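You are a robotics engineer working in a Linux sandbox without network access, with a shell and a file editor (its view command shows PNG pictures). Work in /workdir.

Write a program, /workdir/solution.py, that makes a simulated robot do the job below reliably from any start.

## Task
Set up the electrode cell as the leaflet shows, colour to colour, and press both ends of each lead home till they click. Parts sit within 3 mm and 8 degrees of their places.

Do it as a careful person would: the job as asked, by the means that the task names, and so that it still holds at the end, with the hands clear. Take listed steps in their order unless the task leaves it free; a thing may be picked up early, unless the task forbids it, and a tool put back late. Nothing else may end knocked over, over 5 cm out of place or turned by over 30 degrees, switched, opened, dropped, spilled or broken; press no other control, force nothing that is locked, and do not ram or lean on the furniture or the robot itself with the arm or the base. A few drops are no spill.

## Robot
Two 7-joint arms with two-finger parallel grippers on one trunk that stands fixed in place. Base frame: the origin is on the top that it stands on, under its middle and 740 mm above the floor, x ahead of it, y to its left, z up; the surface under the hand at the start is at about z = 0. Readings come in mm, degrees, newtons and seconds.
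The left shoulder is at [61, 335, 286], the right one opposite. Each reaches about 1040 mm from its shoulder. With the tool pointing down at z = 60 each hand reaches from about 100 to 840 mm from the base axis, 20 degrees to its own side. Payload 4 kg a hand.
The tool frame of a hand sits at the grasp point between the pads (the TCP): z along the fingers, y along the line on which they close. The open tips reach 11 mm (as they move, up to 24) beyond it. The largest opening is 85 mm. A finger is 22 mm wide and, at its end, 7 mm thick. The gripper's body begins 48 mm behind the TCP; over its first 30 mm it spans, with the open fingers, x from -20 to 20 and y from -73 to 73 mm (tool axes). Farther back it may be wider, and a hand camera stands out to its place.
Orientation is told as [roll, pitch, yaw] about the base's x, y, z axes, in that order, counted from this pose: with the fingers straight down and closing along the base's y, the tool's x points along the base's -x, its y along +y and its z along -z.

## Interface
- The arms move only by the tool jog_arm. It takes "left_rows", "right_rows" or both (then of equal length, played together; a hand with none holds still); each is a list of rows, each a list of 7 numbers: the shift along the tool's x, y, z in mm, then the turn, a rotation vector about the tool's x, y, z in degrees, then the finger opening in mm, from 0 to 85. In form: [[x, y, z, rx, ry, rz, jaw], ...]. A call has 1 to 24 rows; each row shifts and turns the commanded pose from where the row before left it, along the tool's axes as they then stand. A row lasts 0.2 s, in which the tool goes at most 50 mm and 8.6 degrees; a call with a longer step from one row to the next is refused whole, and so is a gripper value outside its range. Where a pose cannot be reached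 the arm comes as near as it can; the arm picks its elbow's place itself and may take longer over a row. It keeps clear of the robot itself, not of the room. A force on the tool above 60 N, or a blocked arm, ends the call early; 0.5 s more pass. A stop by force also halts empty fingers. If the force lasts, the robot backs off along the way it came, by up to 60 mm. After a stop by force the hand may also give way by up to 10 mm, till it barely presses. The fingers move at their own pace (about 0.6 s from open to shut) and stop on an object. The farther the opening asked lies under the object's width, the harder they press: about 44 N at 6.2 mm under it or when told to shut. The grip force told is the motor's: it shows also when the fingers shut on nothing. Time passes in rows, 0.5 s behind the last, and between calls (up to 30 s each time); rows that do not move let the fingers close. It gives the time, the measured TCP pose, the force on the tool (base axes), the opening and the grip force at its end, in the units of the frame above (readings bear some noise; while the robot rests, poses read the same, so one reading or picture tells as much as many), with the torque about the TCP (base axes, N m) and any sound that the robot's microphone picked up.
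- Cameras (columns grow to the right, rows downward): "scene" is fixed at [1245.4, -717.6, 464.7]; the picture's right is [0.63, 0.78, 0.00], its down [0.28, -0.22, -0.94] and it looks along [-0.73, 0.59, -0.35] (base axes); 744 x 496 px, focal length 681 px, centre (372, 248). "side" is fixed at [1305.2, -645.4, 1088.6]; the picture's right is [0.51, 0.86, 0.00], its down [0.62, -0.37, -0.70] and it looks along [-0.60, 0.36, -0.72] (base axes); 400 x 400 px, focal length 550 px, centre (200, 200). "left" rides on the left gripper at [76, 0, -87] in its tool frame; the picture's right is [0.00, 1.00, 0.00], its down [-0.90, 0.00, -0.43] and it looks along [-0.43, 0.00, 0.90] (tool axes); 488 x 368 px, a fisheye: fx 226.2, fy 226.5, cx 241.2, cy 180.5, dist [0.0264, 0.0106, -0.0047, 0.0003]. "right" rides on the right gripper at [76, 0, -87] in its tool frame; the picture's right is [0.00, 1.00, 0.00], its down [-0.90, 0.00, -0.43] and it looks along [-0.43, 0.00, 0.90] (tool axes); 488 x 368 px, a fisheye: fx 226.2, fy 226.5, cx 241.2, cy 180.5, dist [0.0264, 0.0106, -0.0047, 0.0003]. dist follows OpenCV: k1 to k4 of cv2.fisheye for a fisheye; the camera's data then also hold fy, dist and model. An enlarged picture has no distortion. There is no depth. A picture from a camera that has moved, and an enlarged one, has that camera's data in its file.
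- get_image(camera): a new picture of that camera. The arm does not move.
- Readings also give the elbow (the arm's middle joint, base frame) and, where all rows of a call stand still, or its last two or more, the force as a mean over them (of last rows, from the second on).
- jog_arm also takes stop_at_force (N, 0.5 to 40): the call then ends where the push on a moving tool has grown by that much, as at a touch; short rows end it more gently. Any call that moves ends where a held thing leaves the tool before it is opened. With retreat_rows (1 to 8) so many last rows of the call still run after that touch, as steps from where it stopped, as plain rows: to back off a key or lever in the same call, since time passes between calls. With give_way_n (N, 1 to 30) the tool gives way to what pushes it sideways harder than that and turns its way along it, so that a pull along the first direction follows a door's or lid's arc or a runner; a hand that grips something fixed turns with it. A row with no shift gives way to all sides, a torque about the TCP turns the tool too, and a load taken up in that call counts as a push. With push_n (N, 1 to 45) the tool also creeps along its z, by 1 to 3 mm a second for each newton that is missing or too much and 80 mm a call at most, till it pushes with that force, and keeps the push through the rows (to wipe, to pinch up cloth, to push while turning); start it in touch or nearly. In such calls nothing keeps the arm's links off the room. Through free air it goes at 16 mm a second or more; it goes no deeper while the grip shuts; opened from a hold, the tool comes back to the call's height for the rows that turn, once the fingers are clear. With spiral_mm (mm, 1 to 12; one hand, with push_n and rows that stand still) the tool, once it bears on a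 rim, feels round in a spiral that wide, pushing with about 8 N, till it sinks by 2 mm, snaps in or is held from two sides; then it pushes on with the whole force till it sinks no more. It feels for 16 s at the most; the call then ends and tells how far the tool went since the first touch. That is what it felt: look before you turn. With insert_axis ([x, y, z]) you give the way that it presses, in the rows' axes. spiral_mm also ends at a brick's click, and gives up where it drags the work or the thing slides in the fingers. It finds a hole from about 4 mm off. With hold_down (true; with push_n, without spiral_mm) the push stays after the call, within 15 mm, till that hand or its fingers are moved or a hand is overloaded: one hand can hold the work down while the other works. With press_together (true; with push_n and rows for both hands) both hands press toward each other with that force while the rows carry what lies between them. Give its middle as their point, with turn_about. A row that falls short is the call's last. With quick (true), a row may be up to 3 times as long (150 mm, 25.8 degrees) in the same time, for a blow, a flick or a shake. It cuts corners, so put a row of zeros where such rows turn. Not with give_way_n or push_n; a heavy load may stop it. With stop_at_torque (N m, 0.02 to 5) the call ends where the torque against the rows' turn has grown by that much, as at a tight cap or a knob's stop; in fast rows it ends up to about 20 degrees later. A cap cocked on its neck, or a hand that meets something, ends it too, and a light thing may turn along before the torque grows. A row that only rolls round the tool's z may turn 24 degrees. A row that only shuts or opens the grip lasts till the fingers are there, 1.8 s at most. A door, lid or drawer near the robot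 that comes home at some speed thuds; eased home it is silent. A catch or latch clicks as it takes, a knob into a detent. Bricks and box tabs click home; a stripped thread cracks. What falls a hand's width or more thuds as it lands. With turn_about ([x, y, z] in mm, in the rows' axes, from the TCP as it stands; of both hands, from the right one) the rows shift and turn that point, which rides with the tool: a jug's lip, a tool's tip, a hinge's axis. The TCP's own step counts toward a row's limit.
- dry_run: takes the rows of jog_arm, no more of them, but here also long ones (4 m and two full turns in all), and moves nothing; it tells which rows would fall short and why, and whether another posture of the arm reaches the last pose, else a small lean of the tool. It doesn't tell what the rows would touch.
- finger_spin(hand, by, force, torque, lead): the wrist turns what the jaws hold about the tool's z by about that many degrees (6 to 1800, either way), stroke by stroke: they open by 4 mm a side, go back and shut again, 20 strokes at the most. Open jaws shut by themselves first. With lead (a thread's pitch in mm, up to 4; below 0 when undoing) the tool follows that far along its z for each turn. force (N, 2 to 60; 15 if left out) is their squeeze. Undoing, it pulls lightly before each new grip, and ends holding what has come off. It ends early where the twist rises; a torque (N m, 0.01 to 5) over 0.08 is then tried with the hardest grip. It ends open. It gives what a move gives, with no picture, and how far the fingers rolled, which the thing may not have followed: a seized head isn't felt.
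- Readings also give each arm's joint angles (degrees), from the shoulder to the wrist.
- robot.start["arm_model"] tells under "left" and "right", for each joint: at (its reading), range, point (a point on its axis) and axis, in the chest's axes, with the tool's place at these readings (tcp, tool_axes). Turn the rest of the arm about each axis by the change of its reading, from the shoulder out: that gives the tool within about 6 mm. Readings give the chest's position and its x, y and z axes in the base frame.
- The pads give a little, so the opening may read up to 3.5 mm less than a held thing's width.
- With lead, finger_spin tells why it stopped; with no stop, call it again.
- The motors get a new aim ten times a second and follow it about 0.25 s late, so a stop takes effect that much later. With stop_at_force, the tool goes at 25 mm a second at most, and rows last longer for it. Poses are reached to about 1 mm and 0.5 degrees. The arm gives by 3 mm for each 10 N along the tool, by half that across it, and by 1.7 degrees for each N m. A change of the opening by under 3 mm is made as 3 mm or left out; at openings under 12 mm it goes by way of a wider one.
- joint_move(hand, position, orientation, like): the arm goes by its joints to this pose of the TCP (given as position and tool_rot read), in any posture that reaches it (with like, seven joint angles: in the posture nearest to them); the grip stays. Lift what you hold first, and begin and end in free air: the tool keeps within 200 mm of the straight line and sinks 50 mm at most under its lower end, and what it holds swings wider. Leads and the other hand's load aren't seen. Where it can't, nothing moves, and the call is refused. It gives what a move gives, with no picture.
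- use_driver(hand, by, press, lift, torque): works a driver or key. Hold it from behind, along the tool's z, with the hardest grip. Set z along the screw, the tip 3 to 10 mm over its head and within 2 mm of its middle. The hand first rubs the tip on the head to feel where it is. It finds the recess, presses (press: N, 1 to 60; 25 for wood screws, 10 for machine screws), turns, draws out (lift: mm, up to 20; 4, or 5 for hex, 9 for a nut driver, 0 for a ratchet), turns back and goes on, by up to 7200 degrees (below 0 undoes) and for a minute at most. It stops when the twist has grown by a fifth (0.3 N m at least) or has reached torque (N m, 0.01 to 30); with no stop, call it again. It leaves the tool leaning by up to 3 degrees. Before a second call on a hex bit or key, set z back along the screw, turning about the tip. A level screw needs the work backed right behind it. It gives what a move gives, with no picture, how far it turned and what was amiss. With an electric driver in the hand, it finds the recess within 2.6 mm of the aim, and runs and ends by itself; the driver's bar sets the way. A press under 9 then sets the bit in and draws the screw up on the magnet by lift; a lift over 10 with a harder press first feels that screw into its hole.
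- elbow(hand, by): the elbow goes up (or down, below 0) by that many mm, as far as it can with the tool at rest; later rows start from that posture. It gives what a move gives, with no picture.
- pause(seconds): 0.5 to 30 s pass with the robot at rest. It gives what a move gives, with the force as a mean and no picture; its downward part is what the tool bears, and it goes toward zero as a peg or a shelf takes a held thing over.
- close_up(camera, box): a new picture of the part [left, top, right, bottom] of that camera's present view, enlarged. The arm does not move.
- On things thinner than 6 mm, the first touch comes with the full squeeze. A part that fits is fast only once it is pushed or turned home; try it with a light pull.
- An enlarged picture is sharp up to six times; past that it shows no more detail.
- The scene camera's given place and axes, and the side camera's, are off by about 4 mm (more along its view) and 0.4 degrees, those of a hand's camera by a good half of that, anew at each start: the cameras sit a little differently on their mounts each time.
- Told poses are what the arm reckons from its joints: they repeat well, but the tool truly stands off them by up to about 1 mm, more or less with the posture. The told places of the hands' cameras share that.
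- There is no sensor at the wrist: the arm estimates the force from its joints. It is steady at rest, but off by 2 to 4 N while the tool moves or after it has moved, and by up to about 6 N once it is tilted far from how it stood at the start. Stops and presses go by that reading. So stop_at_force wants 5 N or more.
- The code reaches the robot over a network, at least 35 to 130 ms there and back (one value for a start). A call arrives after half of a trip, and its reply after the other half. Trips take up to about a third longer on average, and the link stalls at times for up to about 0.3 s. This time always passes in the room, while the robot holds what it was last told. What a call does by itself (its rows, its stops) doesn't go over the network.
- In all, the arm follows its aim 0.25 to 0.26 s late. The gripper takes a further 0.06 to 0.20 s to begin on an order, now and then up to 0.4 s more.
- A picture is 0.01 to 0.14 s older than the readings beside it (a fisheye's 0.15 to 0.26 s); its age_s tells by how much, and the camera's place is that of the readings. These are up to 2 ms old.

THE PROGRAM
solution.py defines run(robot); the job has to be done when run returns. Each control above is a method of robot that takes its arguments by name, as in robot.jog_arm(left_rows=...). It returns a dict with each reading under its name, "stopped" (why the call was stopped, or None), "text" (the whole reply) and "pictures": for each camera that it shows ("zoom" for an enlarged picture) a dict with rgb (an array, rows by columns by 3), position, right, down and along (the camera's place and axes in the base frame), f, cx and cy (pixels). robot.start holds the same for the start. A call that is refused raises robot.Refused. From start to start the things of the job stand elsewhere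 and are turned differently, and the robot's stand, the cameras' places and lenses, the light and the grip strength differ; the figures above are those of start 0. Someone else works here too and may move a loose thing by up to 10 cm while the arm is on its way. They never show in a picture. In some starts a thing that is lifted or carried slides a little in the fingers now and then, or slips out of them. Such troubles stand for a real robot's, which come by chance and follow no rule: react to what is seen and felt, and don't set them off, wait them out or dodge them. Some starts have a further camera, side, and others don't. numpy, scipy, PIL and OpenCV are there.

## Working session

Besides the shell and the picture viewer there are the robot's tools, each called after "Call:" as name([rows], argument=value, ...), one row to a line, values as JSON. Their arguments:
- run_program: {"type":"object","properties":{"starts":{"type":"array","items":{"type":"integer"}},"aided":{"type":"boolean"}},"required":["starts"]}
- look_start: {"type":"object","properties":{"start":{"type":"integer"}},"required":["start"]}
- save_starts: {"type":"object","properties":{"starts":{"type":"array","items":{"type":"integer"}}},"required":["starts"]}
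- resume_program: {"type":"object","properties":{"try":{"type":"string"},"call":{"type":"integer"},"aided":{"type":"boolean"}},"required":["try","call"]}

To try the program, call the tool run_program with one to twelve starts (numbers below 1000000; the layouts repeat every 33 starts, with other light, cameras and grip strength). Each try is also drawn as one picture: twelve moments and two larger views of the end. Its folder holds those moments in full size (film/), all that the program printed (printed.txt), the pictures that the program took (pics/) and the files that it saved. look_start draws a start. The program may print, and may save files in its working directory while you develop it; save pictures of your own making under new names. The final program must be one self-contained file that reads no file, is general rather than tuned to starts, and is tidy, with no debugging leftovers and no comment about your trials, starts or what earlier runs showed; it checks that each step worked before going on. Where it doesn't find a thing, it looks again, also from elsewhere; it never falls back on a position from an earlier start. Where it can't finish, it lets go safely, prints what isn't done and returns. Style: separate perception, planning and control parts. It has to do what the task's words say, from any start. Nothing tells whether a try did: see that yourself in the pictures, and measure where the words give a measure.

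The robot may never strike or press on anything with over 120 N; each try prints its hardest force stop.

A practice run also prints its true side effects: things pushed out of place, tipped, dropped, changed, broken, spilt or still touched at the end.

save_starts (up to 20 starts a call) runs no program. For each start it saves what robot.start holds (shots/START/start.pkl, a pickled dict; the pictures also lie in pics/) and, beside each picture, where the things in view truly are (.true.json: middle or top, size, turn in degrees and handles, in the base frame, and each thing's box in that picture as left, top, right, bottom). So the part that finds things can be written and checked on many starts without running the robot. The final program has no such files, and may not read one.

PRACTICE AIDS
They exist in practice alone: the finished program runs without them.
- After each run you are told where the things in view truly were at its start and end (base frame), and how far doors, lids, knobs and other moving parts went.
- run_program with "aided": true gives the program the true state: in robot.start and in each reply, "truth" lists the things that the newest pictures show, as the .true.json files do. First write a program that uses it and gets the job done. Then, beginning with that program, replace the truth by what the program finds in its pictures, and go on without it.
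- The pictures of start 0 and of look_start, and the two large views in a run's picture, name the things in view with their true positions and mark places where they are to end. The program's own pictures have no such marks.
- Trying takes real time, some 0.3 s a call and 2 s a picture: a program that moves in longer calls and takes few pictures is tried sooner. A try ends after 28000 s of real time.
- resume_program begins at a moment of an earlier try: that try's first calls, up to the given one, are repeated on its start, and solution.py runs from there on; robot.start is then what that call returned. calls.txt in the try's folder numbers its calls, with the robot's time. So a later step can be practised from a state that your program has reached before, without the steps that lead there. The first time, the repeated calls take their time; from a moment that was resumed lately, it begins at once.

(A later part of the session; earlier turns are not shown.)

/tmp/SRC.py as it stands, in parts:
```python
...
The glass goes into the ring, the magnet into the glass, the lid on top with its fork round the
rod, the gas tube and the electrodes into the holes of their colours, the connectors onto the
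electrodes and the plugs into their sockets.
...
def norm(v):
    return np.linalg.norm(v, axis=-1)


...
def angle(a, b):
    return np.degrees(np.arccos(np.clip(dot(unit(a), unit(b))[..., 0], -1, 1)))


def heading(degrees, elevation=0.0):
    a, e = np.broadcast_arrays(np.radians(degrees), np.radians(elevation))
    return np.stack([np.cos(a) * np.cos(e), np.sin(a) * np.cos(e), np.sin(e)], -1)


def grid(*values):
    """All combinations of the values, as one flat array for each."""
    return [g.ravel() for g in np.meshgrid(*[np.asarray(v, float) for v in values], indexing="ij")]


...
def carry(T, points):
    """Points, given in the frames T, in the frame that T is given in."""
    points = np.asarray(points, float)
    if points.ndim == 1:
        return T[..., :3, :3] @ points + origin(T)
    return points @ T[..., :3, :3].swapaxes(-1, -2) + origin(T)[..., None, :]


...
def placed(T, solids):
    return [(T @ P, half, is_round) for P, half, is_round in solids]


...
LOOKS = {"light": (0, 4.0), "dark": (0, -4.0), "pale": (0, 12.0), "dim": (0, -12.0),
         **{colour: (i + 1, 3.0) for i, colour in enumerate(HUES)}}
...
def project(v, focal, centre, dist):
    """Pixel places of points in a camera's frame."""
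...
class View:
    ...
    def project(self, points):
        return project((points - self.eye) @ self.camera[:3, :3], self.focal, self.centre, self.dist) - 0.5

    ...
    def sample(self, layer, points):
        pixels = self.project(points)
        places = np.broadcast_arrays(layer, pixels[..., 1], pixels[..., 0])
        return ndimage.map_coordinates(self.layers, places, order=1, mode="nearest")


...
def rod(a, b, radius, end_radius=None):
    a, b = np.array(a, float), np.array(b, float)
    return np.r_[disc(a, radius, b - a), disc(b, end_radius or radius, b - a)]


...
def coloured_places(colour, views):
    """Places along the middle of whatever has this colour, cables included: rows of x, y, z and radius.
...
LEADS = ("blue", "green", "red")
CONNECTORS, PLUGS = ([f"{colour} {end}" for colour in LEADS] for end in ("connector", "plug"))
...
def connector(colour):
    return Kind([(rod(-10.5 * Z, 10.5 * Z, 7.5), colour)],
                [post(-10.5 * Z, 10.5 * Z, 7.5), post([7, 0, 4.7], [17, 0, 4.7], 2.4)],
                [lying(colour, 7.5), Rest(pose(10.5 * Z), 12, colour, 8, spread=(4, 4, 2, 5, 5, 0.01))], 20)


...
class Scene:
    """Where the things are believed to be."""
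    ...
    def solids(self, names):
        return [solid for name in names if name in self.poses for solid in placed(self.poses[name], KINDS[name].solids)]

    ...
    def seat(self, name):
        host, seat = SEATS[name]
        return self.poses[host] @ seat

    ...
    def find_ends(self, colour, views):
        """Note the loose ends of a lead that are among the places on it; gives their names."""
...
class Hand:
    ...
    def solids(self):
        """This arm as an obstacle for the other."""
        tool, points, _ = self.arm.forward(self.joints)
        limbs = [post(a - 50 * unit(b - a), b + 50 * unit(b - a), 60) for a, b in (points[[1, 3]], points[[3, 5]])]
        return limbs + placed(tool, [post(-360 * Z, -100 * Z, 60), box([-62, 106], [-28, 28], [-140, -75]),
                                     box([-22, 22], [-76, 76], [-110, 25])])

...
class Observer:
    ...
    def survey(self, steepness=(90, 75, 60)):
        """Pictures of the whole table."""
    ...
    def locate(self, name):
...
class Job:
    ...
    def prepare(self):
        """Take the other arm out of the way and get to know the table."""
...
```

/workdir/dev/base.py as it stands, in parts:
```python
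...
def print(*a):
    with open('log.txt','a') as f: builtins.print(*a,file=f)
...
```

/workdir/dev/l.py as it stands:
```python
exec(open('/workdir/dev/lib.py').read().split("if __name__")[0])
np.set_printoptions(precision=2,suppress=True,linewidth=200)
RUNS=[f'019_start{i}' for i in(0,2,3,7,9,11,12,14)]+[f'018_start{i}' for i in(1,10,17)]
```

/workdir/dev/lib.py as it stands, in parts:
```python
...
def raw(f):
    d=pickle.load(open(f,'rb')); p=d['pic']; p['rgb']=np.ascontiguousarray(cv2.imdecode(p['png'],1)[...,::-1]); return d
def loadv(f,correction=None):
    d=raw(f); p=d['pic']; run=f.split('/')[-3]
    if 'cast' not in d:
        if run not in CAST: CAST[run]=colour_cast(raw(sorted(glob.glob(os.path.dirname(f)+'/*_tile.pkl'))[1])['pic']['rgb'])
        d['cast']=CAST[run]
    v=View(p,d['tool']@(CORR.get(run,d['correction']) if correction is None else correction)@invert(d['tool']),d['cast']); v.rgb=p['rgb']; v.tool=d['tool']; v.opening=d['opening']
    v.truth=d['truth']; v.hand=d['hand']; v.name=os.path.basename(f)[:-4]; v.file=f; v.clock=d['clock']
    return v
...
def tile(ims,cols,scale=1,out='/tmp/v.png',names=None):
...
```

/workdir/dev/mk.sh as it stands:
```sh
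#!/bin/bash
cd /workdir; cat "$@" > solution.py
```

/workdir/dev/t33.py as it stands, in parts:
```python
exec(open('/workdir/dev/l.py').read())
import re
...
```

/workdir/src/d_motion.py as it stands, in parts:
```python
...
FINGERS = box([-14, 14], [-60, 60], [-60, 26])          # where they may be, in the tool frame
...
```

```bash
cd /workdir && cat dev/lib.py | head -40; cat > dev/t34.py <<'EOF'
exec(open('/workdir/dev/l.py').read())
ims=[];names=[]
for run in sys.argv[1:]:
    F=sorted(glob.glob(f'/workdir/runs/{run.replace("_","_start")}/v/v*survey*.pkl'))[:4]; V=[loadv(f) for f in F]; t=raw(F[-1])['truth']
    for c in LEADS:
        if c+' connector' not in t: continue
        p=np.array(t[c+' connector']['centre'],float)
        v=min(V,key=lambda v:norm(v.project(p)/v.size-0.5)); x,y=v.project(p); k=v.focal[0]/norm(p-v.eye)*40
        M=np.array([[k/100,0,x-k],[0,k/100,y-k]]); ims.append(cv2.warpAffine(v.rgb,M,(200,200),flags=cv2.WARP_INVERSE_MAP|cv2.INTER_CUBIC)); names.append(run[4:]+' '+c)
tile(ims,9,0.85,names=names)
EOF
python3 dev/t34.py 042_16 042_38 042_10 042_34 042_37 042_39 042_40 042_42 042_44 042_48 042_50 042_51
```

```text
import pickle,glob,sys,time,os
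def src(*names):
    return ''.join(open(f).read() for f in sorted(glob.glob('/workdir/src/*.py')) if not names or os.path.basename(f)[0] in names)
open('/tmp/SRC.py','w').write(src()); exec(compile(src(),'/tmp/SRC.py','exec'))
from PIL import Image
CAST={}; CORR={}
def raw(f):
    d=pickle.load(open(f,'rb')); p=d['pic']; p['rgb']=np.ascontiguousarray(cv2.imdecode(p['png'],1)[...,::-1]); return d
def loadv(f,correction=None):
    d=raw(f); p=d['pic']; run=f.split('/')[-3]
    if 'cast' not in d:
        if run not in CAST: CAST[run]=colour_cast(raw(sorted(glob.glob(os.path.dirname(f)+'/*_tile.pkl'))[1])['pic']['rgb'])
        d['cast']=CAST[run]
    v=View(p,d['tool']@(CORR.get(run,d['correction']) if correction is None else correction)@invert(d['tool']),d['cast']); v.rgb=p['rgb']; v.tool=d['tool']; v.opening=d['opening']
    v.truth=d['truth']; v.hand=d['hand']; v.name=os.path.basename(f)[:-4]; v.file=f; v.clock=d['clock']
    return v
def views(run,tag='',correction=None): return [loadv(f,correction) for f in sorted(glob.glob(f'/workdir/runs/{run}/v/v*_{tag}*.pkl'))]
def tile(ims,cols,scale=1,out='/tmp/v.png',names=None):
    ims=[(np.clip(i,0,1)*255).astype(np.uint8) if i.dtype!=np.uint8 else i for i in ims]
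    ims=[np.dstack([i]*3) if i.ndim==2 else i for i in ims]
    ims=[cv2.resize(i,None,fx=scale,fy=scale,interpolation=cv2.INTER_AREA if scale<1 else cv2.INTER_CUBIC) if scale!=1 else i.copy() for i in ims]
    H=max(i.shape[0] for i in ims);W=max(i.shape[1] for i in ims); rows=(len(ims)+cols-1)//cols
    s=np.zeros((H*rows,W*cols,3),np.uint8)
    for k,i in enumerate(ims):
        if names: cv2.putText(i,str(names[k]),(2,12),0,.42,(255,255,0))
        s[k//cols*H:k//cols*H+i.shape[0],k%cols*W:k%cols*W+i.shape[1]]=i
    Image.fromarray(s).save(out)
def dots(im,v,P,col=(0,255,255),r=1):
    for u in v.project(np.asarray(P,float).reshape(-1,3)):
        if np.all(np.abs(u)<5000): cv2.circle(im,tuple((u*16).astype(int).tolist()),r*12,col,-1,cv2.LINE_AA,4)
    return im
def show(v,model,T,im=None,col=(0,255,255),count=160):
    im=v.rgb.copy() if im is None else im
    return dots(im,v,carry(T,outline(model,carry(invert(T),v.eye),count)[0]),col)
if __name__=='__main__':
    V=[v for t in sys.argv[4:] or [''] for v in views(sys.argv[1],t)]
    tile([v.rgb for v in V],int(sys.argv[2]),float(sys.argv[3]),names=[v.name for v in V])
```

View /tmp/v.png

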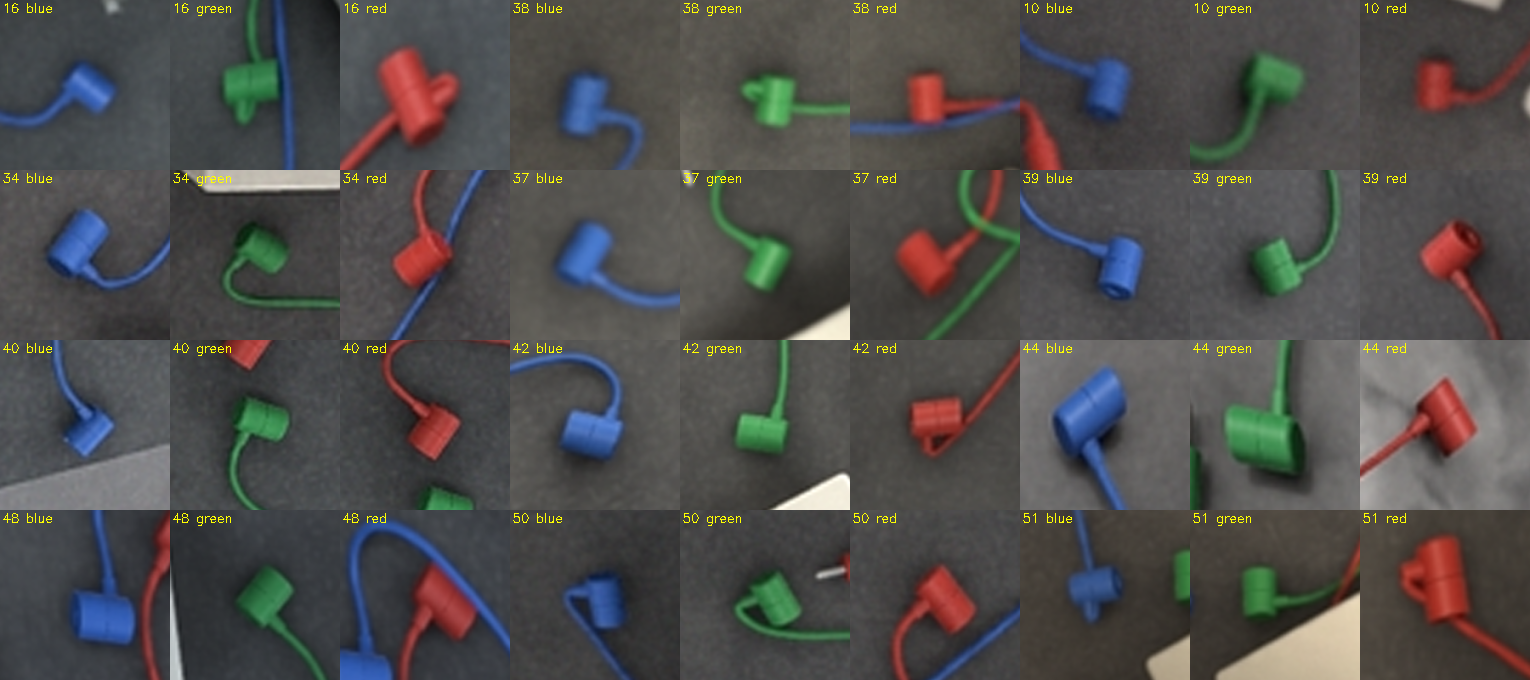

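```bash
cd /workdir && cat > dev/x13.py <<'EOF'
def _run(robot):
    job=Job(robot); job.prepare(); S=job.scene
    for n in CONNECTORS:
        try: job.observer.locate(n)
        except Trouble: pass
    job.observer.survey()
EOF
dev/mk.sh src/*.py dev/dbg.py dev/x13.py; python3 dev/t34.py 032_0 032_2 032_3 032_8 032_12 032_13 032_14 032_19 032_33
```

```text
(no output)
```

View /tmp/v.png

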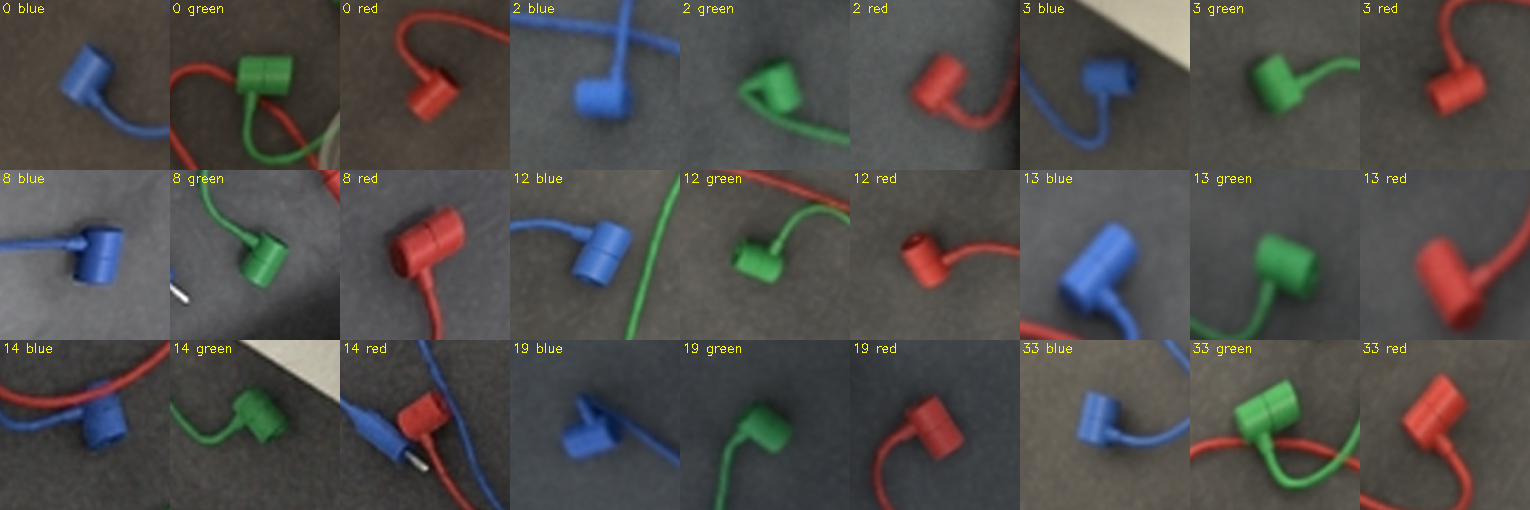

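Call:
run_program(starts=[20,21,22,23,24,25,26,27,28,29,30,31], aided=true)

```text
start 20: the program ran to its end; ended at 165 s after 97 calls; force stops 0; side effects: none; picture: runs/045_start20/film.png
truly, at the start (base frame, mm): glass cell middle [704.0, -305.0, 30.0], turned 83.0 degrees; stirring magnet middle [331.0, 61.0, 6.0], turned 32.0 degrees; cell lid middle [161.0, -298.0, 11.0], turned 169.0 degrees; green electrode middle [416.0, -249.0, 51.0], turned 3.0 degrees; red electrode middle [336.0, -254.0, 51.0], turned 3.0 degrees; blue electrode middle [456.0, -247.0, 51.0], turned 3.0 degrees; yellow gas tube middle [376.0, -251.0, 52.0], turned 3.0 degrees; green connector middle [580.0, -245.0, 8.0], turned 75.0 degrees; green plug middle [881.0, -250.0, 6.0], turned -81.0 degrees; red connector middle [790.0, -140.0, 8.0], turned 132.0 degrees; red plug middle [894.0, -98.0, 6.0], turned -90.0 degrees; blue connector middle [620.0, -333.0, 8.0], turned 138.0 degrees; blue plug middle [801.0, -66.0, 6.0], turned 74.0 degrees; electrode holder middle [396.0, -250.0, 27.0], turned 3.0 degrees; leaflet middle [647.0, 207.0, 133.0], turned -6.0 degrees; potentiostat middle [580.0, -118.0, 56.0], turned 0.0 degrees
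truly, at the end (base frame, mm): glass cell middle [704.0, -305.0, 30.0], turned 83.0 degrees; stirring magnet middle [331.0, 61.0, 6.0], turned 32.0 degrees; cell lid middle [161.0, -298.0, 11.0], turned 169.0 degrees; green electrode middle [416.0, -249.0, 51.0], turned 3.0 degrees; red electrode middle [336.0, -254.0, 51.0], turned 3.0 degrees; blue electrode middle [456.0, -247.0, 51.0], turned 3.0 degrees; yellow gas tube middle [376.0, -251.0, 52.0], turned 3.0 degrees; green connector middle [580.0, -245.0, 8.0], turned 75.0 degrees; green plug middle [881.0, -250.0, 6.0], turned -81.0 degrees; red connector middle [790.0, -140.0, 8.0], turned 132.0 degrees; red plug middle [894.0, -98.0, 6.0], turned -90.0 degrees; blue connector middle [620.0, -333.0, 8.0], turned 138.0 degrees; blue plug middle [801.0, -66.0, 6.0], turned 74.0 degrees; leaflet middle [647.0, 207.0, 133.0], turned -6.0 degrees; potentiostat middle [580.0, -118.0, 56.0], turned 0.0 degrees

start 21: the program ran to its end; ended at 157 s after 97 calls; force stops 0; side effects: none; picture: runs/045_start21/film.png
truly, at the start (base frame, mm): glass cell middle [335.0, 68.0, 30.0], turned -134.0 degrees; stirring magnet middle [483.0, -309.0, 6.0], turned -23.0 degrees; cell lid middle [288.0, -272.0, 11.0], turned -44.0 degrees; green electrode middle [241.0, -144.0, 51.0], turned -12.0 degrees; red electrode middle [163.0, -127.0, 51.0], turned -12.0 degrees; blue electrode middle [280.0, -152.0, 51.0], turned -12.0 degrees; yellow gas tube middle [202.0, -136.0, 52.0], turned -12.0 degrees; green connector middle [680.0, -281.0, 7.0], turned -132.0 degrees; green plug middle [799.0, -237.0, 6.0], turned -106.0 degrees; red connector middle [724.0, -289.0, 7.0], turned 7.0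 degrees; red plug middle [829.0, -195.0, 6.0], turned 147.0 degrees; blue connector middle [673.0, -357.0, 7.0], turned -59.0 degrees; blue plug middle [766.0, -79.0, 6.0], turned 88.0 degrees; potentiostat middle [530.0, -118.0, 56.0], turned 0.0 degrees; leaflet middle [642.0, 98.0, 133.0], turned 8.0 degrees; electrode holder middle [222.0, -140.0, 27.0], turned -12.0 degrees
truly, at the end (base frame, mm): glass cell middle [335.0, 68.0, 30.0], turned -134.0 degrees; stirring magnet middle [483.0, -309.0, 6.0], turned -23.0 degrees; cell lid middle [288.0, -272.0, 11.0], turned -44.0 degrees; green electrode middle [241.0, -144.0, 51.0], turned -12.0 degrees; red electrode middle [163.0, -127.0, 51.0], turned -12.0 degrees; blue electrode middle [280.0, -152.0, 51.0], turned -12.0 degrees; yellow gas tube middle [202.0, -136.0, 52.0], turned -12.0 degrees; green connector middle [680.0, -281.0, 7.0], turned -132.0 degrees; green plug middle [799.0, -237.0, 6.0], turned -106.0 degrees; red connector middle [724.0, -289.0, 7.0], turned 7.0 degrees; red plug middle [829.0, -195.0, 6.0], turned 147.0 degrees; blue connector middle [673.0, -357.0, 7.0], turned -59.0 degrees; blue plug middle [766.0, -79.0, 6.0], turned 88.0 degrees; leaflet middle [642.0, 98.0, 133.0], turned 8.0 degrees; potentiostat middle [530.0, -118.0, 56.0], turned 0.0 degrees

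start 22: the program ran to its end; ended at 210 s after 125 calls; force stops 0; side effects: none; picture: runs/045_start22/film.png
truly, at the start (base frame, mm): glass cell middle [725.0, -271.0, 30.0], turned 81.0 degrees; stirring magnet middle [433.0, -223.0, 6.0], turned -160.0 degrees; cell lid middle [245.0, -318.0, 11.0], turned 95.0 degrees; green electrode middle [363.0, -108.0, 51.0], turned -2.0 degrees; red electrode middle [283.0, -105.0, 51.0], turned -2.0 degrees; blue electrode middle [403.0, -110.0, 51.0], turned -2.0 degrees; yellow gas tube middle [323.0, -107.0, 52.0], turned -2.0 degrees; green connector middle [809.0, -306.0, 7.0], turned 1.0 degrees; green plug middle [994.0, -274.0, 6.0], turned -121.0 degrees; red connector middle [580.0, -345.0, 7.0], turned -18.0 degrees; red plug middle [860.0, -212.0, 6.0], turned 91.0 degrees; blue connector middle [774.0, -207.0, 7.0], turned -175.0 degrees; blue plug middle [687.0, -209.0, 6.0], turned -100.0 degrees; leaflet middle [574.0, 188.0, 133.0], turned -6.0 degrees; potentiostat middle [630.0, -118.0, 56.0], turned 0.0 degrees; blue lead middle [630.0, -211.0, 6.0]
truly, at the end (base frame, mm): glass cell middle [725.0, -271.0, 30.0], turned 81.0 degrees; stirring magnet middle [433.0, -223.0, 6.0], turned -160.0 degrees; cell lid middle [245.0, -318.0, 11.0], turned 95.0 degrees; green electrode middle [363.0, -108.0, 51.0], turned -2.0 degrees; red electrode middle [283.0, -105.0, 51.0], turned -2.0 degrees; blue electrode middle [403.0, -110.0, 51.0], turned -2.0 degrees; yellow gas tube middle [323.0, -107.0, 52.0], turned -2.0 degrees; green connector middle [809.0, -306.0, 7.0], turned 1.0 degrees; green plug middle [994.0, -274.0, 6.0], turned -121.0 degrees; red connector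 middle [580.0, -345.0, 7.0], turned -18.0 degrees; red plug middle [860.0, -212.0, 6.0], turned 91.0 degrees; blue connector middle [774.0, -207.0, 7.0], turned -175.0 degrees; blue plug middle [687.0, -209.0, 6.0], turned -100.0 degrees; leaflet middle [574.0, 188.0, 133.0], turned -6.0 degrees; potentiostat middle [630.0, -118.0, 56.0], turned 0.0 degrees; blue lead middle [630.0, -211.0, 6.0]

start 23: the program ran to its end; ended at 162 s after 98 calls; force stops 0; side effects: none; picture: runs/045_start23/film.png
truly, at the start (base frame, mm): glass cell middle [591.0, -6.0, 30.0], turned 173.0 degrees; stirring magnet middle [310.0, -343.0, 6.0], turned 50.0 degrees; cell lid middle [468.0, -288.0, 11.0], turned -2.0 degrees; green electrode middle [230.0, -86.0, 51.0], turned -36.0 degrees; red electrode middle [165.0, -40.0, 51.0], turned -36.0 degrees; blue electrode middle [263.0, -110.0, 51.0], turned -36.0 degrees; yellow gas tube middle [198.0, -63.0, 52.0], turned -36.0 degrees; green connector middle [734.0, -242.0, 9.0], turned 159.0 degrees; green plug middle [845.0, -208.0, 8.0], turned -141.0 degrees; red connector middle [576.0, -295.0, 7.0], turned 66.0 degrees; red plug middle [726.0, -154.0, 6.0], turned 100.0 degrees; blue connector middle [778.0, -384.0, 7.0], turned 119.0 degrees; blue plug middle [747.0, -57.0, 6.0], turned 104.0 degrees; leaflet middle [531.0, 202.0, 133.0], turned 0.0 degrees; potentiostat middle [530.0, -118.0, 56.0], turned 0.0 degrees; red lead middle [734.0, -224.0, 2.0]
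truly, at the end (base frame, mm): glass cell middle [591.0, -6.0, 30.0], turned 173.0 degrees; stirring magnet middle [310.0, -343.0, 6.0], turned 50.0 degrees; cell lid middle [468.0, -288.0, 11.0], turned -2.0 degrees; green electrode middle [230.0, -86.0, 51.0], turned -36.0 degrees; red electrode middle [165.0, -40.0, 51.0], turned -36.0 degrees; blue electrode middle [263.0, -110.0, 51.0], turned -36.0 degrees; yellow gas tube middle [198.0, -63.0, 52.0], turned -36.0 degrees; green connector middle [734.0, -242.0, 9.0], turned 159.0 degrees; green plug middle [845.0, -208.0, 8.0], turned -141.0 degrees; red connector middle [576.0, -295.0, 7.0], turned 66.0 degrees; red plug middle [726.0, -154.0, 6.0], turned 100.0 degrees; blue connector middle [778.0, -384.0, 7.0], turned 119.0 degrees; blue plug middle [747.0, -57.0, 6.0], turned 104.0 degrees; potentiostat middle [530.0, -118.0, 56.0], turned 0.0 degrees; leaflet middle [531.0, 202.0, 133.0], turned 0.0 degrees; red lead middle [734.0, -224.0, 2.0]

start 24: the program ran to its end; ended at 165 s after 97 calls; force stops 0; side effects: none; picture: runs/045_start24/film.png
truly, at the start (base frame, mm): glass cell middle [444.0, -333.0, 30.0], turned 122.0 degrees; stirring magnet middle [638.0, -224.0, 6.0], turned 127.0 degrees; cell lid middle [216.0, -300.0, 11.0], turned 14.0 degrees; green electrode middle [249.0, -166.0, 51.0], turned 2.0 degrees; red electrode middle [169.0, -169.0, 51.0], turned 2.0 degrees; blue electrode middle [289.0, -165.0, 51.0], turned 2.0 degrees; yellow gas tube middle [209.0, -168.0, 52.0], turned 2.0 degrees; green connector middle [838.0, -2.0, 8.0], turned 32.0 degrees; green plug middle [791.0, -278.0, 6.0], turned -101.0 degrees; red connector middle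 [538.0, 3.0, 7.0], turned -133.0 degrees; red plug middle [744.0, -237.0, 6.0], turned -119.0 degrees; blue connector middle [720.0, 6.0, 8.0], turned 84.0 degrees; blue plug middle [845.0, -110.0, 6.0], turned -129.0 degrees; leaflet middle [463.0, 178.0, 133.0], turned 5.0 degrees; potentiostat middle [530.0, -118.0, 56.0], turned 0.0 degrees; red lead middle [668.0, -107.0, 2.0]
truly, at the end (base frame, mm): glass cell middle [444.0, -333.0, 30.0], turned 122.0 degrees; stirring magnet middle [638.0, -224.0, 6.0], turned 127.0 degrees; cell lid middle [216.0, -300.0, 11.0], turned 14.0 degrees; green electrode middle [249.0, -166.0, 51.0], turned 2.0 degrees; red electrode middle [169.0, -169.0, 51.0], turned 2.0 degrees; blue electrode middle [289.0, -165.0, 51.0], turned 2.0 degrees; yellow gas tube middle [209.0, -168.0, 52.0], turned 2.0 degrees; green connector middle [838.0, -2.0, 8.0], turned 32.0 degrees; green plug middle [791.0, -278.0, 6.0], turned -101.0 degrees; red connector middle [538.0, 3.0, 7.0], turned -133.0 degrees; red plug middle [744.0, -237.0, 6.0], turned -119.0 degrees; blue connector middle [720.0, 6.0, 8.0], turned 84.0 degrees; blue plug middle [845.0, -110.0, 6.0], turned -129.0 degrees; leaflet middle [463.0, 178.0, 133.0], turned 5.0 degrees; potentiostat middle [530.0, -118.0, 56.0], turned 0.0 degrees; red lead middle [668.0, -107.0, 2.0]

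start 25: the program ran to its end; ended at 175 s after 99 calls; force stops 0; side effects: none; picture: runs/045_start25/film.png
truly, at the start (base frame, mm): glass cell middle [502.0, -248.0, 30.0], turned -37.0 degrees; stirring magnet middle [623.0, -252.0, 6.0], turned -17.0 degrees; cell lid middle [212.0, -11.0, 11.0], turned 81.0 degrees; green electrode middle [242.0, -206.0, 51.0], turned -31.0 degrees; red electrode middle [173.0, -165.0, 51.0], turned -31.0 degrees; blue electrode middle [277.0, -226.0, 51.0], turned -31.0 degrees; yellow gas tube middle [208.0, -185.0, 52.0], turned -31.0 degrees; green connector middle [807.0, 83.0, 8.0], turned -130.0 degrees; green plug middle [715.0, -155.0, 6.0], turned 111.0 degrees; red connector middle [678.0, -321.0, 6.0], turned -115.0 degrees; red plug middle [753.0, -55.0, 6.0], turned 116.0 degrees; blue connector middle [769.0, -297.0, 7.0], turned 88.0 degrees; blue plug middle [691.0, -2.0, 6.0], turned 100.0 degrees; leaflet middle [424.0, 164.0, 133.0], turned -4.0 degrees; potentiostat middle [530.0, -118.0, 56.0], turned 0.0 degrees; electrode holder middle [225.0, -196.0, 27.0], turned -31.0 degrees
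truly, at the end (base frame, mm): glass cell middle [502.0, -248.0, 30.0], turned -37.0 degrees; stirring magnet middle [623.0, -252.0, 6.0], turned -17.0 degrees; cell lid middle [212.0, -11.0, 11.0], turned 81.0 degrees; green electrode middle [242.0, -206.0, 51.0], turned -31.0 degrees; red electrode middle [173.0, -165.0, 51.0], turned -31.0 degrees; blue electrode middle [277.0, -226.0, 51.0], turned -31.0 degrees; yellow gas tube middle [208.0, -185.0, 52.0], turned -31.0 degrees; green connector middle [807.0, 83.0, 8.0], turned -130.0 degrees; green plug middle [715.0, -155.0, 6.0], turned 111.0 degrees; red connector middle [678.0, -321.0, 6.0], turned -115.0 degrees; red plug middle [753.0, -55.0, 6.0], turned 116.0 degrees; blue connector middle [769.0, -297.0, 7.0], turned 88.0 degrees; blue plug middle [691.0, -2.0, 6.0], turned 100.0 degrees; potentiostat middle [530.0, -118.0, 56.0], turned 0.0 degrees; leaflet middle [424.0, 164.0, 133.0], turned -4.0 degrees; green lead middle [760.0, -54.0, 6.0]

start 26: the program ran to its end; ended at 154 s after 97 calls; force stops 0; side effects: none; picture: runs/045_start26/film.png
truly, at the start (base frame, mm): glass cell middle [616.0, -272.0, 30.0], turned 6.0 degrees; stirring magnet middle [263.0, -309.0, 6.0], turned 48.0 degrees; cell lid middle [310.0, -221.0, 11.0], turned 173.0 degrees; green electrode middle [228.0, -55.0, 51.0], turned 34.0 degrees; red electrode middle [161.0, -100.0, 51.0], turned 34.0 degrees; blue electrode middle [261.0, -33.0, 51.0], turned 34.0 degrees; yellow gas tube middle [195.0, -78.0, 52.0], turned 34.0 degrees; green connector middle [687.0, -296.0, 8.0], turned -34.0 degrees; green plug middle [844.0, -206.0, 6.0], turned -101.0 degrees; red connector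 middle [438.0, -368.0, 7.0], turned -40.0 degrees; red plug middle [712.0, -269.0, 6.0], turned 85.0 degrees; blue connector middle [487.0, -267.0, 6.0], turned -121.0 degrees; blue plug middle [786.0, -110.0, 6.0], turned 72.0 degrees; leaflet middle [555.0, 194.0, 133.0], turned -17.0 degrees; red lead middle [613.0, -322.0, 2.0]; potentiostat middle [530.0, -118.0, 56.0], turned 0.0 degrees
truly, at the end (base frame, mm): glass cell middle [616.0, -272.0, 30.0], turned 6.0 degrees; stirring magnet middle [263.0, -309.0, 6.0], turned 48.0 degrees; cell lid middle [310.0, -221.0, 11.0], turned 173.0 degrees; green electrode middle [228.0, -55.0, 51.0], turned 34.0 degrees; red electrode middle [161.0, -100.0, 51.0], turned 34.0 degrees; blue electrode middle [261.0, -33.0, 51.0], turned 34.0 degrees; yellow gas tube middle [195.0, -78.0, 52.0], turned 34.0 degrees; green connector middle [687.0, -296.0, 8.0], turned -34.0 degrees; green plug middle [844.0, -206.0, 6.0], turned -101.0 degrees; red connector middle [438.0, -368.0, 7.0], turned -40.0 degrees; red plug middle [712.0, -269.0, 6.0], turned 85.0 degrees; blue connector middle [487.0, -267.0, 6.0], turned -121.0 degrees; blue plug middle [786.0, -110.0, 6.0], turned 72.0 degrees; potentiostat middle [530.0, -118.0, 56.0], turned 0.0 degrees; leaflet middle [555.0, 194.0, 133.0], turned -17.0 degrees; blue lead middle [645.0, -193.0, 2.0]

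start 27: the program ran to its end; ended at 155 s after 97 calls; force stops 0; side effects: none; picture: runs/045_start27/film.png
truly, at the start (base frame, mm): glass cell middle [476.0, -335.0, 30.0], turned -164.0 degrees; stirring magnet middle [499.0, -227.0, 6.0], turned 70.0 degrees; cell lid middle [78.0, -222.0, 11.0], turned -89.0 degrees; green electrode middle [257.0, -3.0, 51.0], turned 23.0 degrees; red electrode middle [183.0, -34.0, 51.0], turned 23.0 degrees; blue electrode middle [293.0, 13.0, 51.0], turned 23.0 degrees; yellow gas tube middle [220.0, -18.0, 52.0], turned 23.0 degrees; green connector middle [569.0, -244.0, 8.0], turned 166.0 degrees; green plug middle [870.0, -284.0, 6.0], turned -93.0 degrees; red connector middle [510.0, -26.0, 6.0], turned -118.0 degrees; red plug middle [801.0, -177.0, 6.0], turned -81.0 degrees; blue connector middle [697.0, -15.0, 7.0], turned 173.0 degrees; blue plug middle [736.0, -74.0, 6.0], turned 90.0 degrees; potentiostat middle [530.0, -118.0, 56.0], turned 0.0 degrees; electrode holder middle [238.0, -10.0, 27.0], turned 23.0 degrees; leaflet middle [626.0, 188.0, 133.0], turned 3.0 degrees
truly, at the end (base frame, mm): glass cell middle [476.0, -335.0, 30.0], turned -164.0 degrees; stirring magnet middle [499.0, -227.0, 6.0], turned 70.0 degrees; cell lid middle [78.0, -222.0, 11.0], turned -89.0 degrees; green electrode middle [257.0, -3.0, 51.0], turned 23.0 degrees; red electrode middle [183.0, -34.0, 51.0], turned 23.0 degrees; blue electrode middle [293.0, 13.0, 51.0], turned 23.0 degrees; yellow gas tube middle [220.0, -18.0, 52.0], turned 23.0 degrees; green connector middle [569.0, -244.0, 8.0], turned 166.0 degrees; green plug middle [870.0, -284.0, 6.0], turned -93.0 degrees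; red connector middle [510.0, -26.0, 6.0], turned -118.0 degrees; red plug middle [801.0, -177.0, 6.0], turned -81.0 degrees; blue connector middle [697.0, -15.0, 7.0], turned 173.0 degrees; blue plug middle [736.0, -74.0, 6.0], turned 90.0 degrees; leaflet middle [626.0, 188.0, 133.0], turned 3.0 degrees; potentiostat middle [530.0, -118.0, 56.0], turned 0.0 degrees; red lead middle [673.0, -83.0, 2.0]

start 28: the program ran to its end; ended at 164 s after 97 calls; force stops 0; side effects: none; picture: runs/045_start28/film.png
truly, at the start (base frame, mm): glass cell middle [521.0, 11.0, 30.0], turned 179.0 degrees; stirring magnet middle [604.0, -266.0, 6.0], turned -114.0 degrees; cell lid middle [198.0, -312.0, 11.0], turned -85.0 degrees; green electrode middle [239.0, -179.0, 51.0], turned -14.0 degrees; red electrode middle [162.0, -159.0, 51.0], turned -14.0 degrees; blue electrode middle [278.0, -189.0, 51.0], turned -14.0 degrees; yellow gas tube middle [201.0, -169.0, 52.0], turned -14.0 degrees; green connector middle [780.0, -268.0, 7.0], turned -78.0 degrees; green plug middle [918.0, -187.0, 6.0], turned 10.0 degrees; red connector middle [724.0, -145.0, 6.0], turned -135.0 degrees; red plug middle [844.0, -100.0, 6.0], turned -99.0 degrees; blue connector middle [735.0, -34.0, 7.0], turned 158.0 degrees; blue plug middle [843.0, 1.0, 6.0], turned 74.0 degrees; leaflet middle [504.0, 182.0, 133.0], turned 3.0 degrees; potentiostat middle [530.0, -118.0, 56.0], turned 0.0 degrees; electrode holder middle [220.0, -174.0, 27.0], turned -14.0 degrees
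truly, at the end (base frame, mm): glass cell middle [521.0, 11.0, 30.0], turned 179.0 degrees; stirring magnet middle [604.0, -266.0, 6.0], turned -114.0 degrees; cell lid middle [198.0, -312.0, 11.0], turned -85.0 degrees; green electrode middle [239.0, -179.0, 51.0], turned -14.0 degrees; red electrode middle [162.0, -159.0, 51.0], turned -14.0 degrees; blue electrode middle [278.0, -189.0, 51.0], turned -14.0 degrees; yellow gas tube middle [201.0, -169.0, 52.0], turned -14.0 degrees; green connector middle [780.0, -268.0, 7.0], turned -78.0 degrees; green plug middle [918.0, -187.0, 6.0], turned 10.0 degrees; red connector middle [724.0, -145.0, 6.0], turned -135.0 degrees; red plug middle [844.0, -100.0, 6.0], turned -99.0 degrees; blue connector middle [735.0, -34.0, 7.0], turned 158.0 degrees; blue plug middle [843.0, 1.0, 6.0], turned 74.0 degrees; potentiostat middle [530.0, -118.0, 56.0], turned 0.0 degrees; leaflet middle [504.0, 182.0, 133.0], turned 3.0 degrees

start 29: the program ran to its end; ended at 160 s after 97 calls; force stops 0; side effects: none; picture: runs/045_start29/film.png
truly, at the start (base frame, mm): glass cell middle [199.0, -97.0, 30.0], turned 106.0 degrees; stirring magnet middle [262.0, -309.0, 6.0], turned 108.0 degrees; cell lid middle [181.0, -332.0, 11.0], turned -63.0 degrees; green electrode middle [279.0, -191.0, 51.0], turned 4.0 degrees; red electrode middle [199.0, -197.0, 51.0], turned 4.0 degrees; blue electrode middle [319.0, -188.0, 51.0], turned 4.0 degrees; yellow gas tube middle [239.0, -194.0, 52.0], turned 4.0 degrees; green connector middle [825.0, -18.0, 8.0], turned -75.0 degrees; green plug middle [909.0, -254.0, 6.0], turned -64.0 degrees; red connector middle [737.0, -159.0, 8.0], turned -2.0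 degrees; red plug middle [799.0, -130.0, 6.0], turned -99.0 degrees; blue connector middle [689.0, -234.0, 8.0], turned 124.0 degrees; blue plug middle [833.0, -99.0, 6.0], turned 91.0 degrees; leaflet middle [552.0, 145.0, 133.0], turned -15.0 degrees; potentiostat middle [530.0, -118.0, 56.0], turned 0.0 degrees
truly, at the end (base frame, mm): glass cell middle [199.0, -97.0, 30.0], turned 106.0 degrees; stirring magnet middle [262.0, -309.0, 6.0], turned 108.0 degrees; cell lid middle [181.0, -332.0, 11.0], turned -63.0 degrees; green electrode middle [279.0, -191.0, 51.0], turned 4.0 degrees; red electrode middle [199.0, -197.0, 51.0], turned 4.0 degrees; blue electrode middle [319.0, -188.0, 51.0], turned 4.0 degrees; yellow gas tube middle [239.0, -194.0, 52.0], turned 4.0 degrees; green connector middle [825.0, -18.0, 8.0], turned -75.0 degrees; green plug middle [909.0, -254.0, 6.0], turned -64.0 degrees; red connector middle [737.0, -159.0, 8.0], turned -2.0 degrees; red plug middle [799.0, -130.0, 6.0], turned -99.0 degrees; blue connector middle [689.0, -234.0, 8.0], turned 124.0 degrees; blue plug middle [833.0, -99.0, 6.0], turned 91.0 degrees; leaflet middle [552.0, 145.0, 133.0], turned -15.0 degrees; potentiostat middle [530.0, -118.0, 56.0], turned 0.0 degrees

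start 30: the program ran to its end; ended at 105 s after 67 calls; force stops 0; side effects: none; picture: runs/045_start30/film.png
truly, at the start (base frame, mm): glass cell middle [485.0, -298.0, 30.0], turned 149.0 degrees; stirring magnet middle [487.0, -218.0, 6.0], turned 28.0 degrees; cell lid middle [216.0, -206.0, 11.0], turned -17.0 degrees; green electrode middle [244.0, -27.0, 51.0], turned -3.0 degrees; red electrode middle [164.0, -23.0, 51.0], turned -3.0 degrees; blue electrode middle [284.0, -29.0, 51.0], turned -3.0 degrees; yellow gas tube middle [204.0, -25.0, 52.0], turned -3.0 degrees; green connector middle [637.0, -358.0, 6.0], turned -127.0 degrees; green plug middle [847.0, -256.0, 6.0], turned -81.0 degrees; red connector middle [676.0, 33.0, 7.0], turned -74.0 degrees; red plug middle [863.0, -144.0, 6.0], turned 101.0 degrees; blue connector middle [744.0, -139.0, 8.0], turned -145.0 degrees; blue plug middle [774.0, 20.0, 6.0], turned 127.0 degrees; leaflet middle [605.0, 211.0, 133.0], turned -14.0 degrees; potentiostat middle [530.0, -118.0, 56.0], turned 0.0 degrees; electrode holder middle [224.0, -26.0, 27.0], turned -3.0 degrees
truly, at the end (base frame, mm): glass cell middle [485.0, -298.0, 30.0], turned 149.0 degrees; stirring magnet middle [487.0, -218.0, 6.0], turned 28.0 degrees; cell lid middle [216.0, -206.0, 11.0], turned -17.0 degrees; green electrode middle [244.0, -27.0, 51.0], turned -3.0 degrees; red electrode middle [164.0, -23.0, 51.0], turned -3.0 degrees; blue electrode middle [284.0, -29.0, 51.0], turned -3.0 degrees; yellow gas tube middle [204.0, -25.0, 52.0], turned -3.0 degrees; green connector middle [637.0, -358.0, 6.0], turned -127.0 degrees; green plug middle [847.0, -256.0, 6.0], turned -81.0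 degrees; red connector middle [676.0, 33.0, 7.0], turned -74.0 degrees; red plug middle [863.0, -144.0, 6.0], turned 101.0 degrees; blue connector middle [744.0, -139.0, 8.0], turned -145.0 degrees; blue plug middle [774.0, 20.0, 6.0], turned 127.0 degrees; red lead middle [770.0, -114.0, 5.0]; potentiostat middle [530.0, -118.0, 56.0], turned 0.0 degrees; blue lead middle [772.0, -53.0, 3.0]
EXC KeyError('lid')

start 31: the program ran to its end; ended at 160 s after 98 calls; force stops 0; side effects: none; picture: runs/045_start31/film.png
truly, at the start (base frame, mm): glass cell middle [667.0, -255.0, 30.0], turned 110.0 degrees; stirring magnet middle [607.0, -373.0, 6.0], turned -4.0 degrees; cell lid middle [410.0, -323.0, 11.0], turned -63.0 degrees; green electrode middle [297.0, -20.0, 51.0], turned -24.0 degrees; red electrode middle [224.0, 13.0, 51.0], turned -24.0 degrees; blue electrode middle [334.0, -37.0, 51.0], turned -24.0 degrees; yellow gas tube middle [261.0, -4.0, 52.0], turned -24.0 degrees; green connector middle [533.0, -244.0, 8.0], turned 19.0 degrees; green plug middle [808.0, -351.0, 6.0], turned -112.0 degrees; red connector middle [713.0, -61.0, 8.0], turned -33.0 degrees; red plug middle [823.0, -176.0, 6.0], turned 106.0 degrees; blue connector middle [597.0, 31.0, 8.0], turned 111.0 degrees; blue plug middle [791.0, 56.0, 6.0], turned 123.0 degrees; electrode holder middle [279.0, -12.0, 27.0], turned -24.0 degrees; leaflet middle [578.0, 195.0, 133.0], turned 0.0 degrees; potentiostat middle [530.0, -118.0, 56.0], turned 0.0 degrees
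truly, at the end (base frame, mm): glass cell middle [667.0, -255.0, 30.0], turned 110.0 degrees; stirring magnet middle [607.0, -373.0, 6.0], turned -4.0 degrees; cell lid middle [410.0, -323.0, 11.0], turned -63.0 degrees; green electrode middle [297.0, -20.0, 51.0], turned -24.0 degrees; red electrode middle [224.0, 13.0, 51.0], turned -24.0 degrees; blue electrode middle [334.0, -37.0, 51.0], turned -24.0 degrees; yellow gas tube middle [261.0, -4.0, 52.0], turned -24.0 degrees; green connector middle [533.0, -244.0, 8.0], turned 19.0 degrees; green plug middle [808.0, -351.0, 6.0], turned -112.0 degrees; red connector middle [713.0, -61.0, 8.0], turned -33.0 degrees; red plug middle [823.0, -176.0, 6.0], turned 106.0 degrees; blue connector middle [597.0, 31.0, 8.0], turned 111.0 degrees; blue plug middle [791.0, 56.0, 6.0], turned 123.0 degrees; potentiostat middle [530.0, -118.0, 56.0], turned 0.0 degrees; leaflet middle [578.0, 195.0, 133.0], turned 0.0 degrees; electrode holder middle [279.0, -12.0, 27.0], turned -24.0 degrees
```

```bash
cd /workdir && python3 dev/t34.py $(for s in $(seq 20 31); do echo 045_$s; done)
```

```text
(no output)
```

View /tmp/v.png

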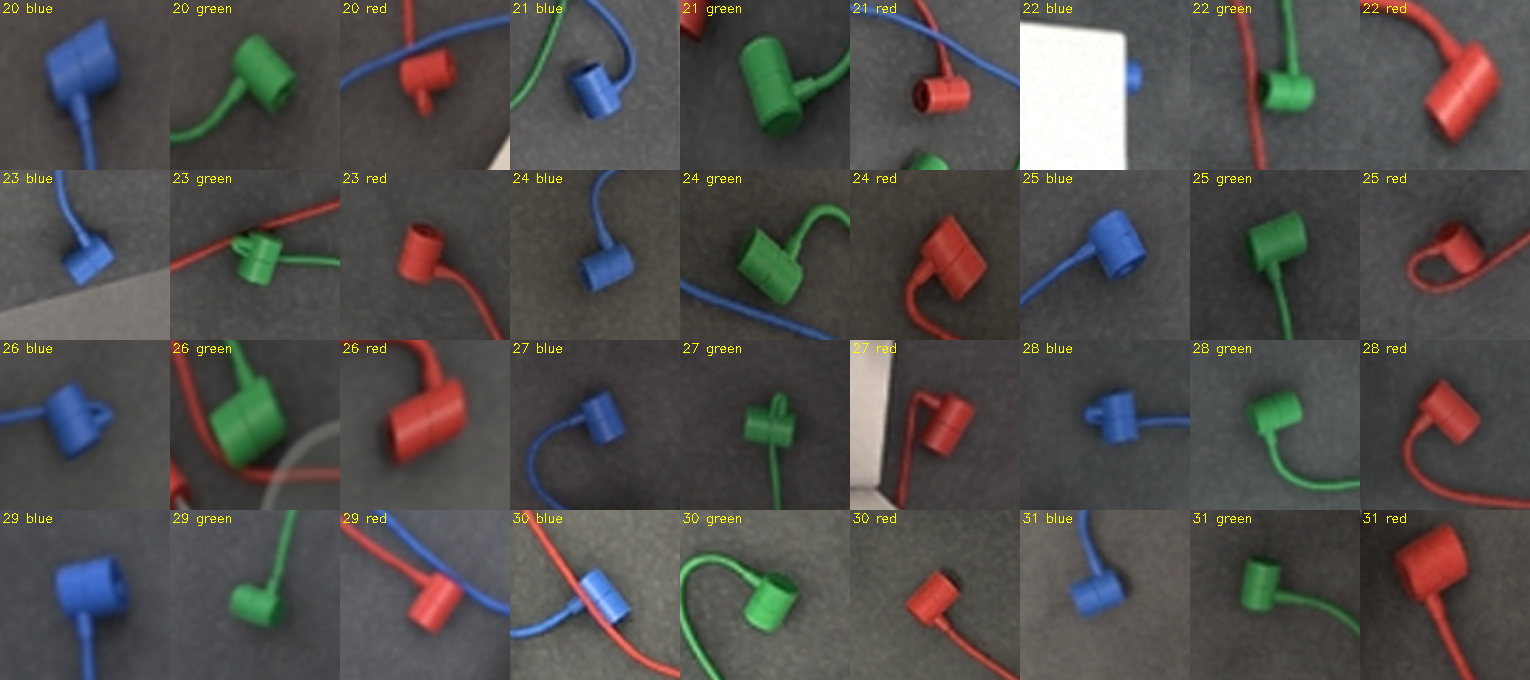

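```bash
cd /workdir && cat > dev/t35.py <<'EOF'
exec(open('/workdir/dev/l.py').read())
import re
def wedging(body,colour,views):
    roll,station,slant=grid(np.arange(0,360,10),np.arange(-9,10,2.0),[-30,0,30])
    ways=heading(roll,slant); stubs=carry(body,(7.5*heading(roll)+station[:,None]*Z)[:,None]+np.arange(1.5,9)[:,None]*ways[:,None])
    score=0
    for view in views:
        free=np.ones(view.size[::-1],np.uint8)
        cv2.fillConvexPoly(free,cv2.convexHull(np.int32(view.project(carry(body,rod(-11*Z,11*Z,8))))),0)
        x,y=np.moveaxis(np.clip(view.project(stubs),0,view.size-1).astype(int),-1,0)
        score=score+(free[y,x]*(2*view.sample(LOOKS[colour][0],stubs)-1)).mean(1)/len(views)
    b=score.argmax(); opp=angle(heading(roll),heading(roll[b]))>120
    return score[b],score[opp].max()
K={'20 red','23 green','26 blue','27 green','28 blue','38 green'}
out=[]
for run in sys.argv[1:]:
  for d in sorted(glob.glob(f'/workdir/runs/{run}')):
    for c in LEADS:
        F=sorted(glob.glob(f'{d}/v/v*inspect_end-{c}-connector.pkl'))[:3]
        if len(F)<3: continue
        V=[loadv(f) for f in F]; D=raw(F[-1]); S=Scene(-1); S.poses=dict(D['poses']); S.seated=set(D['seated']); S.poses.setdefault('lid',S.seat('lid'))
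        for k in LEADS: S.poses.setdefault(k+' electrode',S.seat(k+' electrode'))
        for v in V: v.screen=S.solids(["potentiostat","holder","leaflet","glass","lid"])+placed(v.tool,[FINGERS])
        S.cables[c]=coloured_places(c,V); n=c+' connector'
        if n not in S.find_ends(c,V): print(d[-2:],c,'not found'); continue
        s=wedging(S.poses[n],c,V); tag=f"{d.split('start')[1]} {c}"; out.append((round(s[1],2),round(s[0],2),tag,'K' if tag in K else ''))
print(*sorted(out,reverse=True)[:24])
EOF
python3 dev/t35.py '045*' '043*' '042_start[345][0-9]' '032*'; sed -n 1,110p src/d_motion.py | grep -n -A16 'def raised'
```

```text
38 green not found
t5 green not found
(np.float32(0.96), np.float32(0.99), '23 green', 'K') (np.float32(0.92), np.float32(0.96), '28 blue', 'K') (np.float32(0.91), np.float32(0.93), '26 blue', 'K') (np.float32(0.87), np.float32(0.92), '38 green', 'K') (np.float32(0.86), np.float32(1.0), '27 green', 'K') (np.float32(0.01), np.float32(0.96), '8 red', '') (np.float32(0.01), np.float32(0.92), '48 blue', '') (np.float32(0.0), np.float32(0.96), '19 blue', '') (np.float32(0.0), np.float32(0.95), '30 blue', '') (np.float32(0.0), np.float32(0.92), '10 green', '') (np.float32(0.0), np.float32(0.91), '0 blue', '') (np.float32(0.0), np.float32(0.88), '25 green', '') (np.float32(0.0), np.float32(0.88), '24 green', '') (np.float32(0.0), np.float32(0.87), '42 blue', '') (np.float32(0.0), np.float32(0.83), '34 red', '') (np.float32(-0.03), np.float32(1.0), '42 red', '') (np.float32(-0.03), np.float32(0.88), '39 blue', '') (np.float32(-0.04), np.float32(0.96), '21 red', '') (np.float32(-0.07), np.float32(1.0), '50 green', '') (np.float32(-0.08), np.float32(1.0), '34 blue', '') (np.float32(-0.08), np.float32(0.94), '3 green', '') (np.float32(-0.1), np.float32(1.0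), '20 red', 'K') (np.float32(-0.11), np.float32(0.96), '29 blue', '') (np.float32(-0.12), np.float32(1.0), '22 red', '')
88:    def raised(self, T, height):
89-        """A pose lifted to at least this height, and drawn in as far as the arm's length asks."""
90-        T = shifted(T, Z * max(0.0, height - T[2, 3]))
91-        reach = origin(T) - self.WRIST * axis(T, 2) - self.shoulder
92-        excess = norm(reach[:2]) - np.sqrt(max((self.UPPER + self.FORE - 13) ** 2 - reach[2] ** 2, 0))
93-        return shifted(T, -unit(reach * [1, 1, 0]) * max(excess, 0))
94-
95-    def links(self, elbow, wrist):
96-        """Spheres round the upper arm and the forearm."""
97-        s = np.linspace(0, 1, 6)[:-1, None]
98-        elbow, wrist = elbow[..., None, :], wrist[..., None, :]
99-        parts = np.broadcast_arrays(elbow + 0.7 * s * (self.shoulder - elbow), elbow + (s + 0.1) * (wrist - elbow))
100-        return np.concatenate(parts, -2), 65.0
101-
102-    def spheres(self, q):
103-        T, points, _ = self.forward(q)
104-        return self.links(points[..., 3, :], origin(T) - self.WRIST * axis(T, 2))
```

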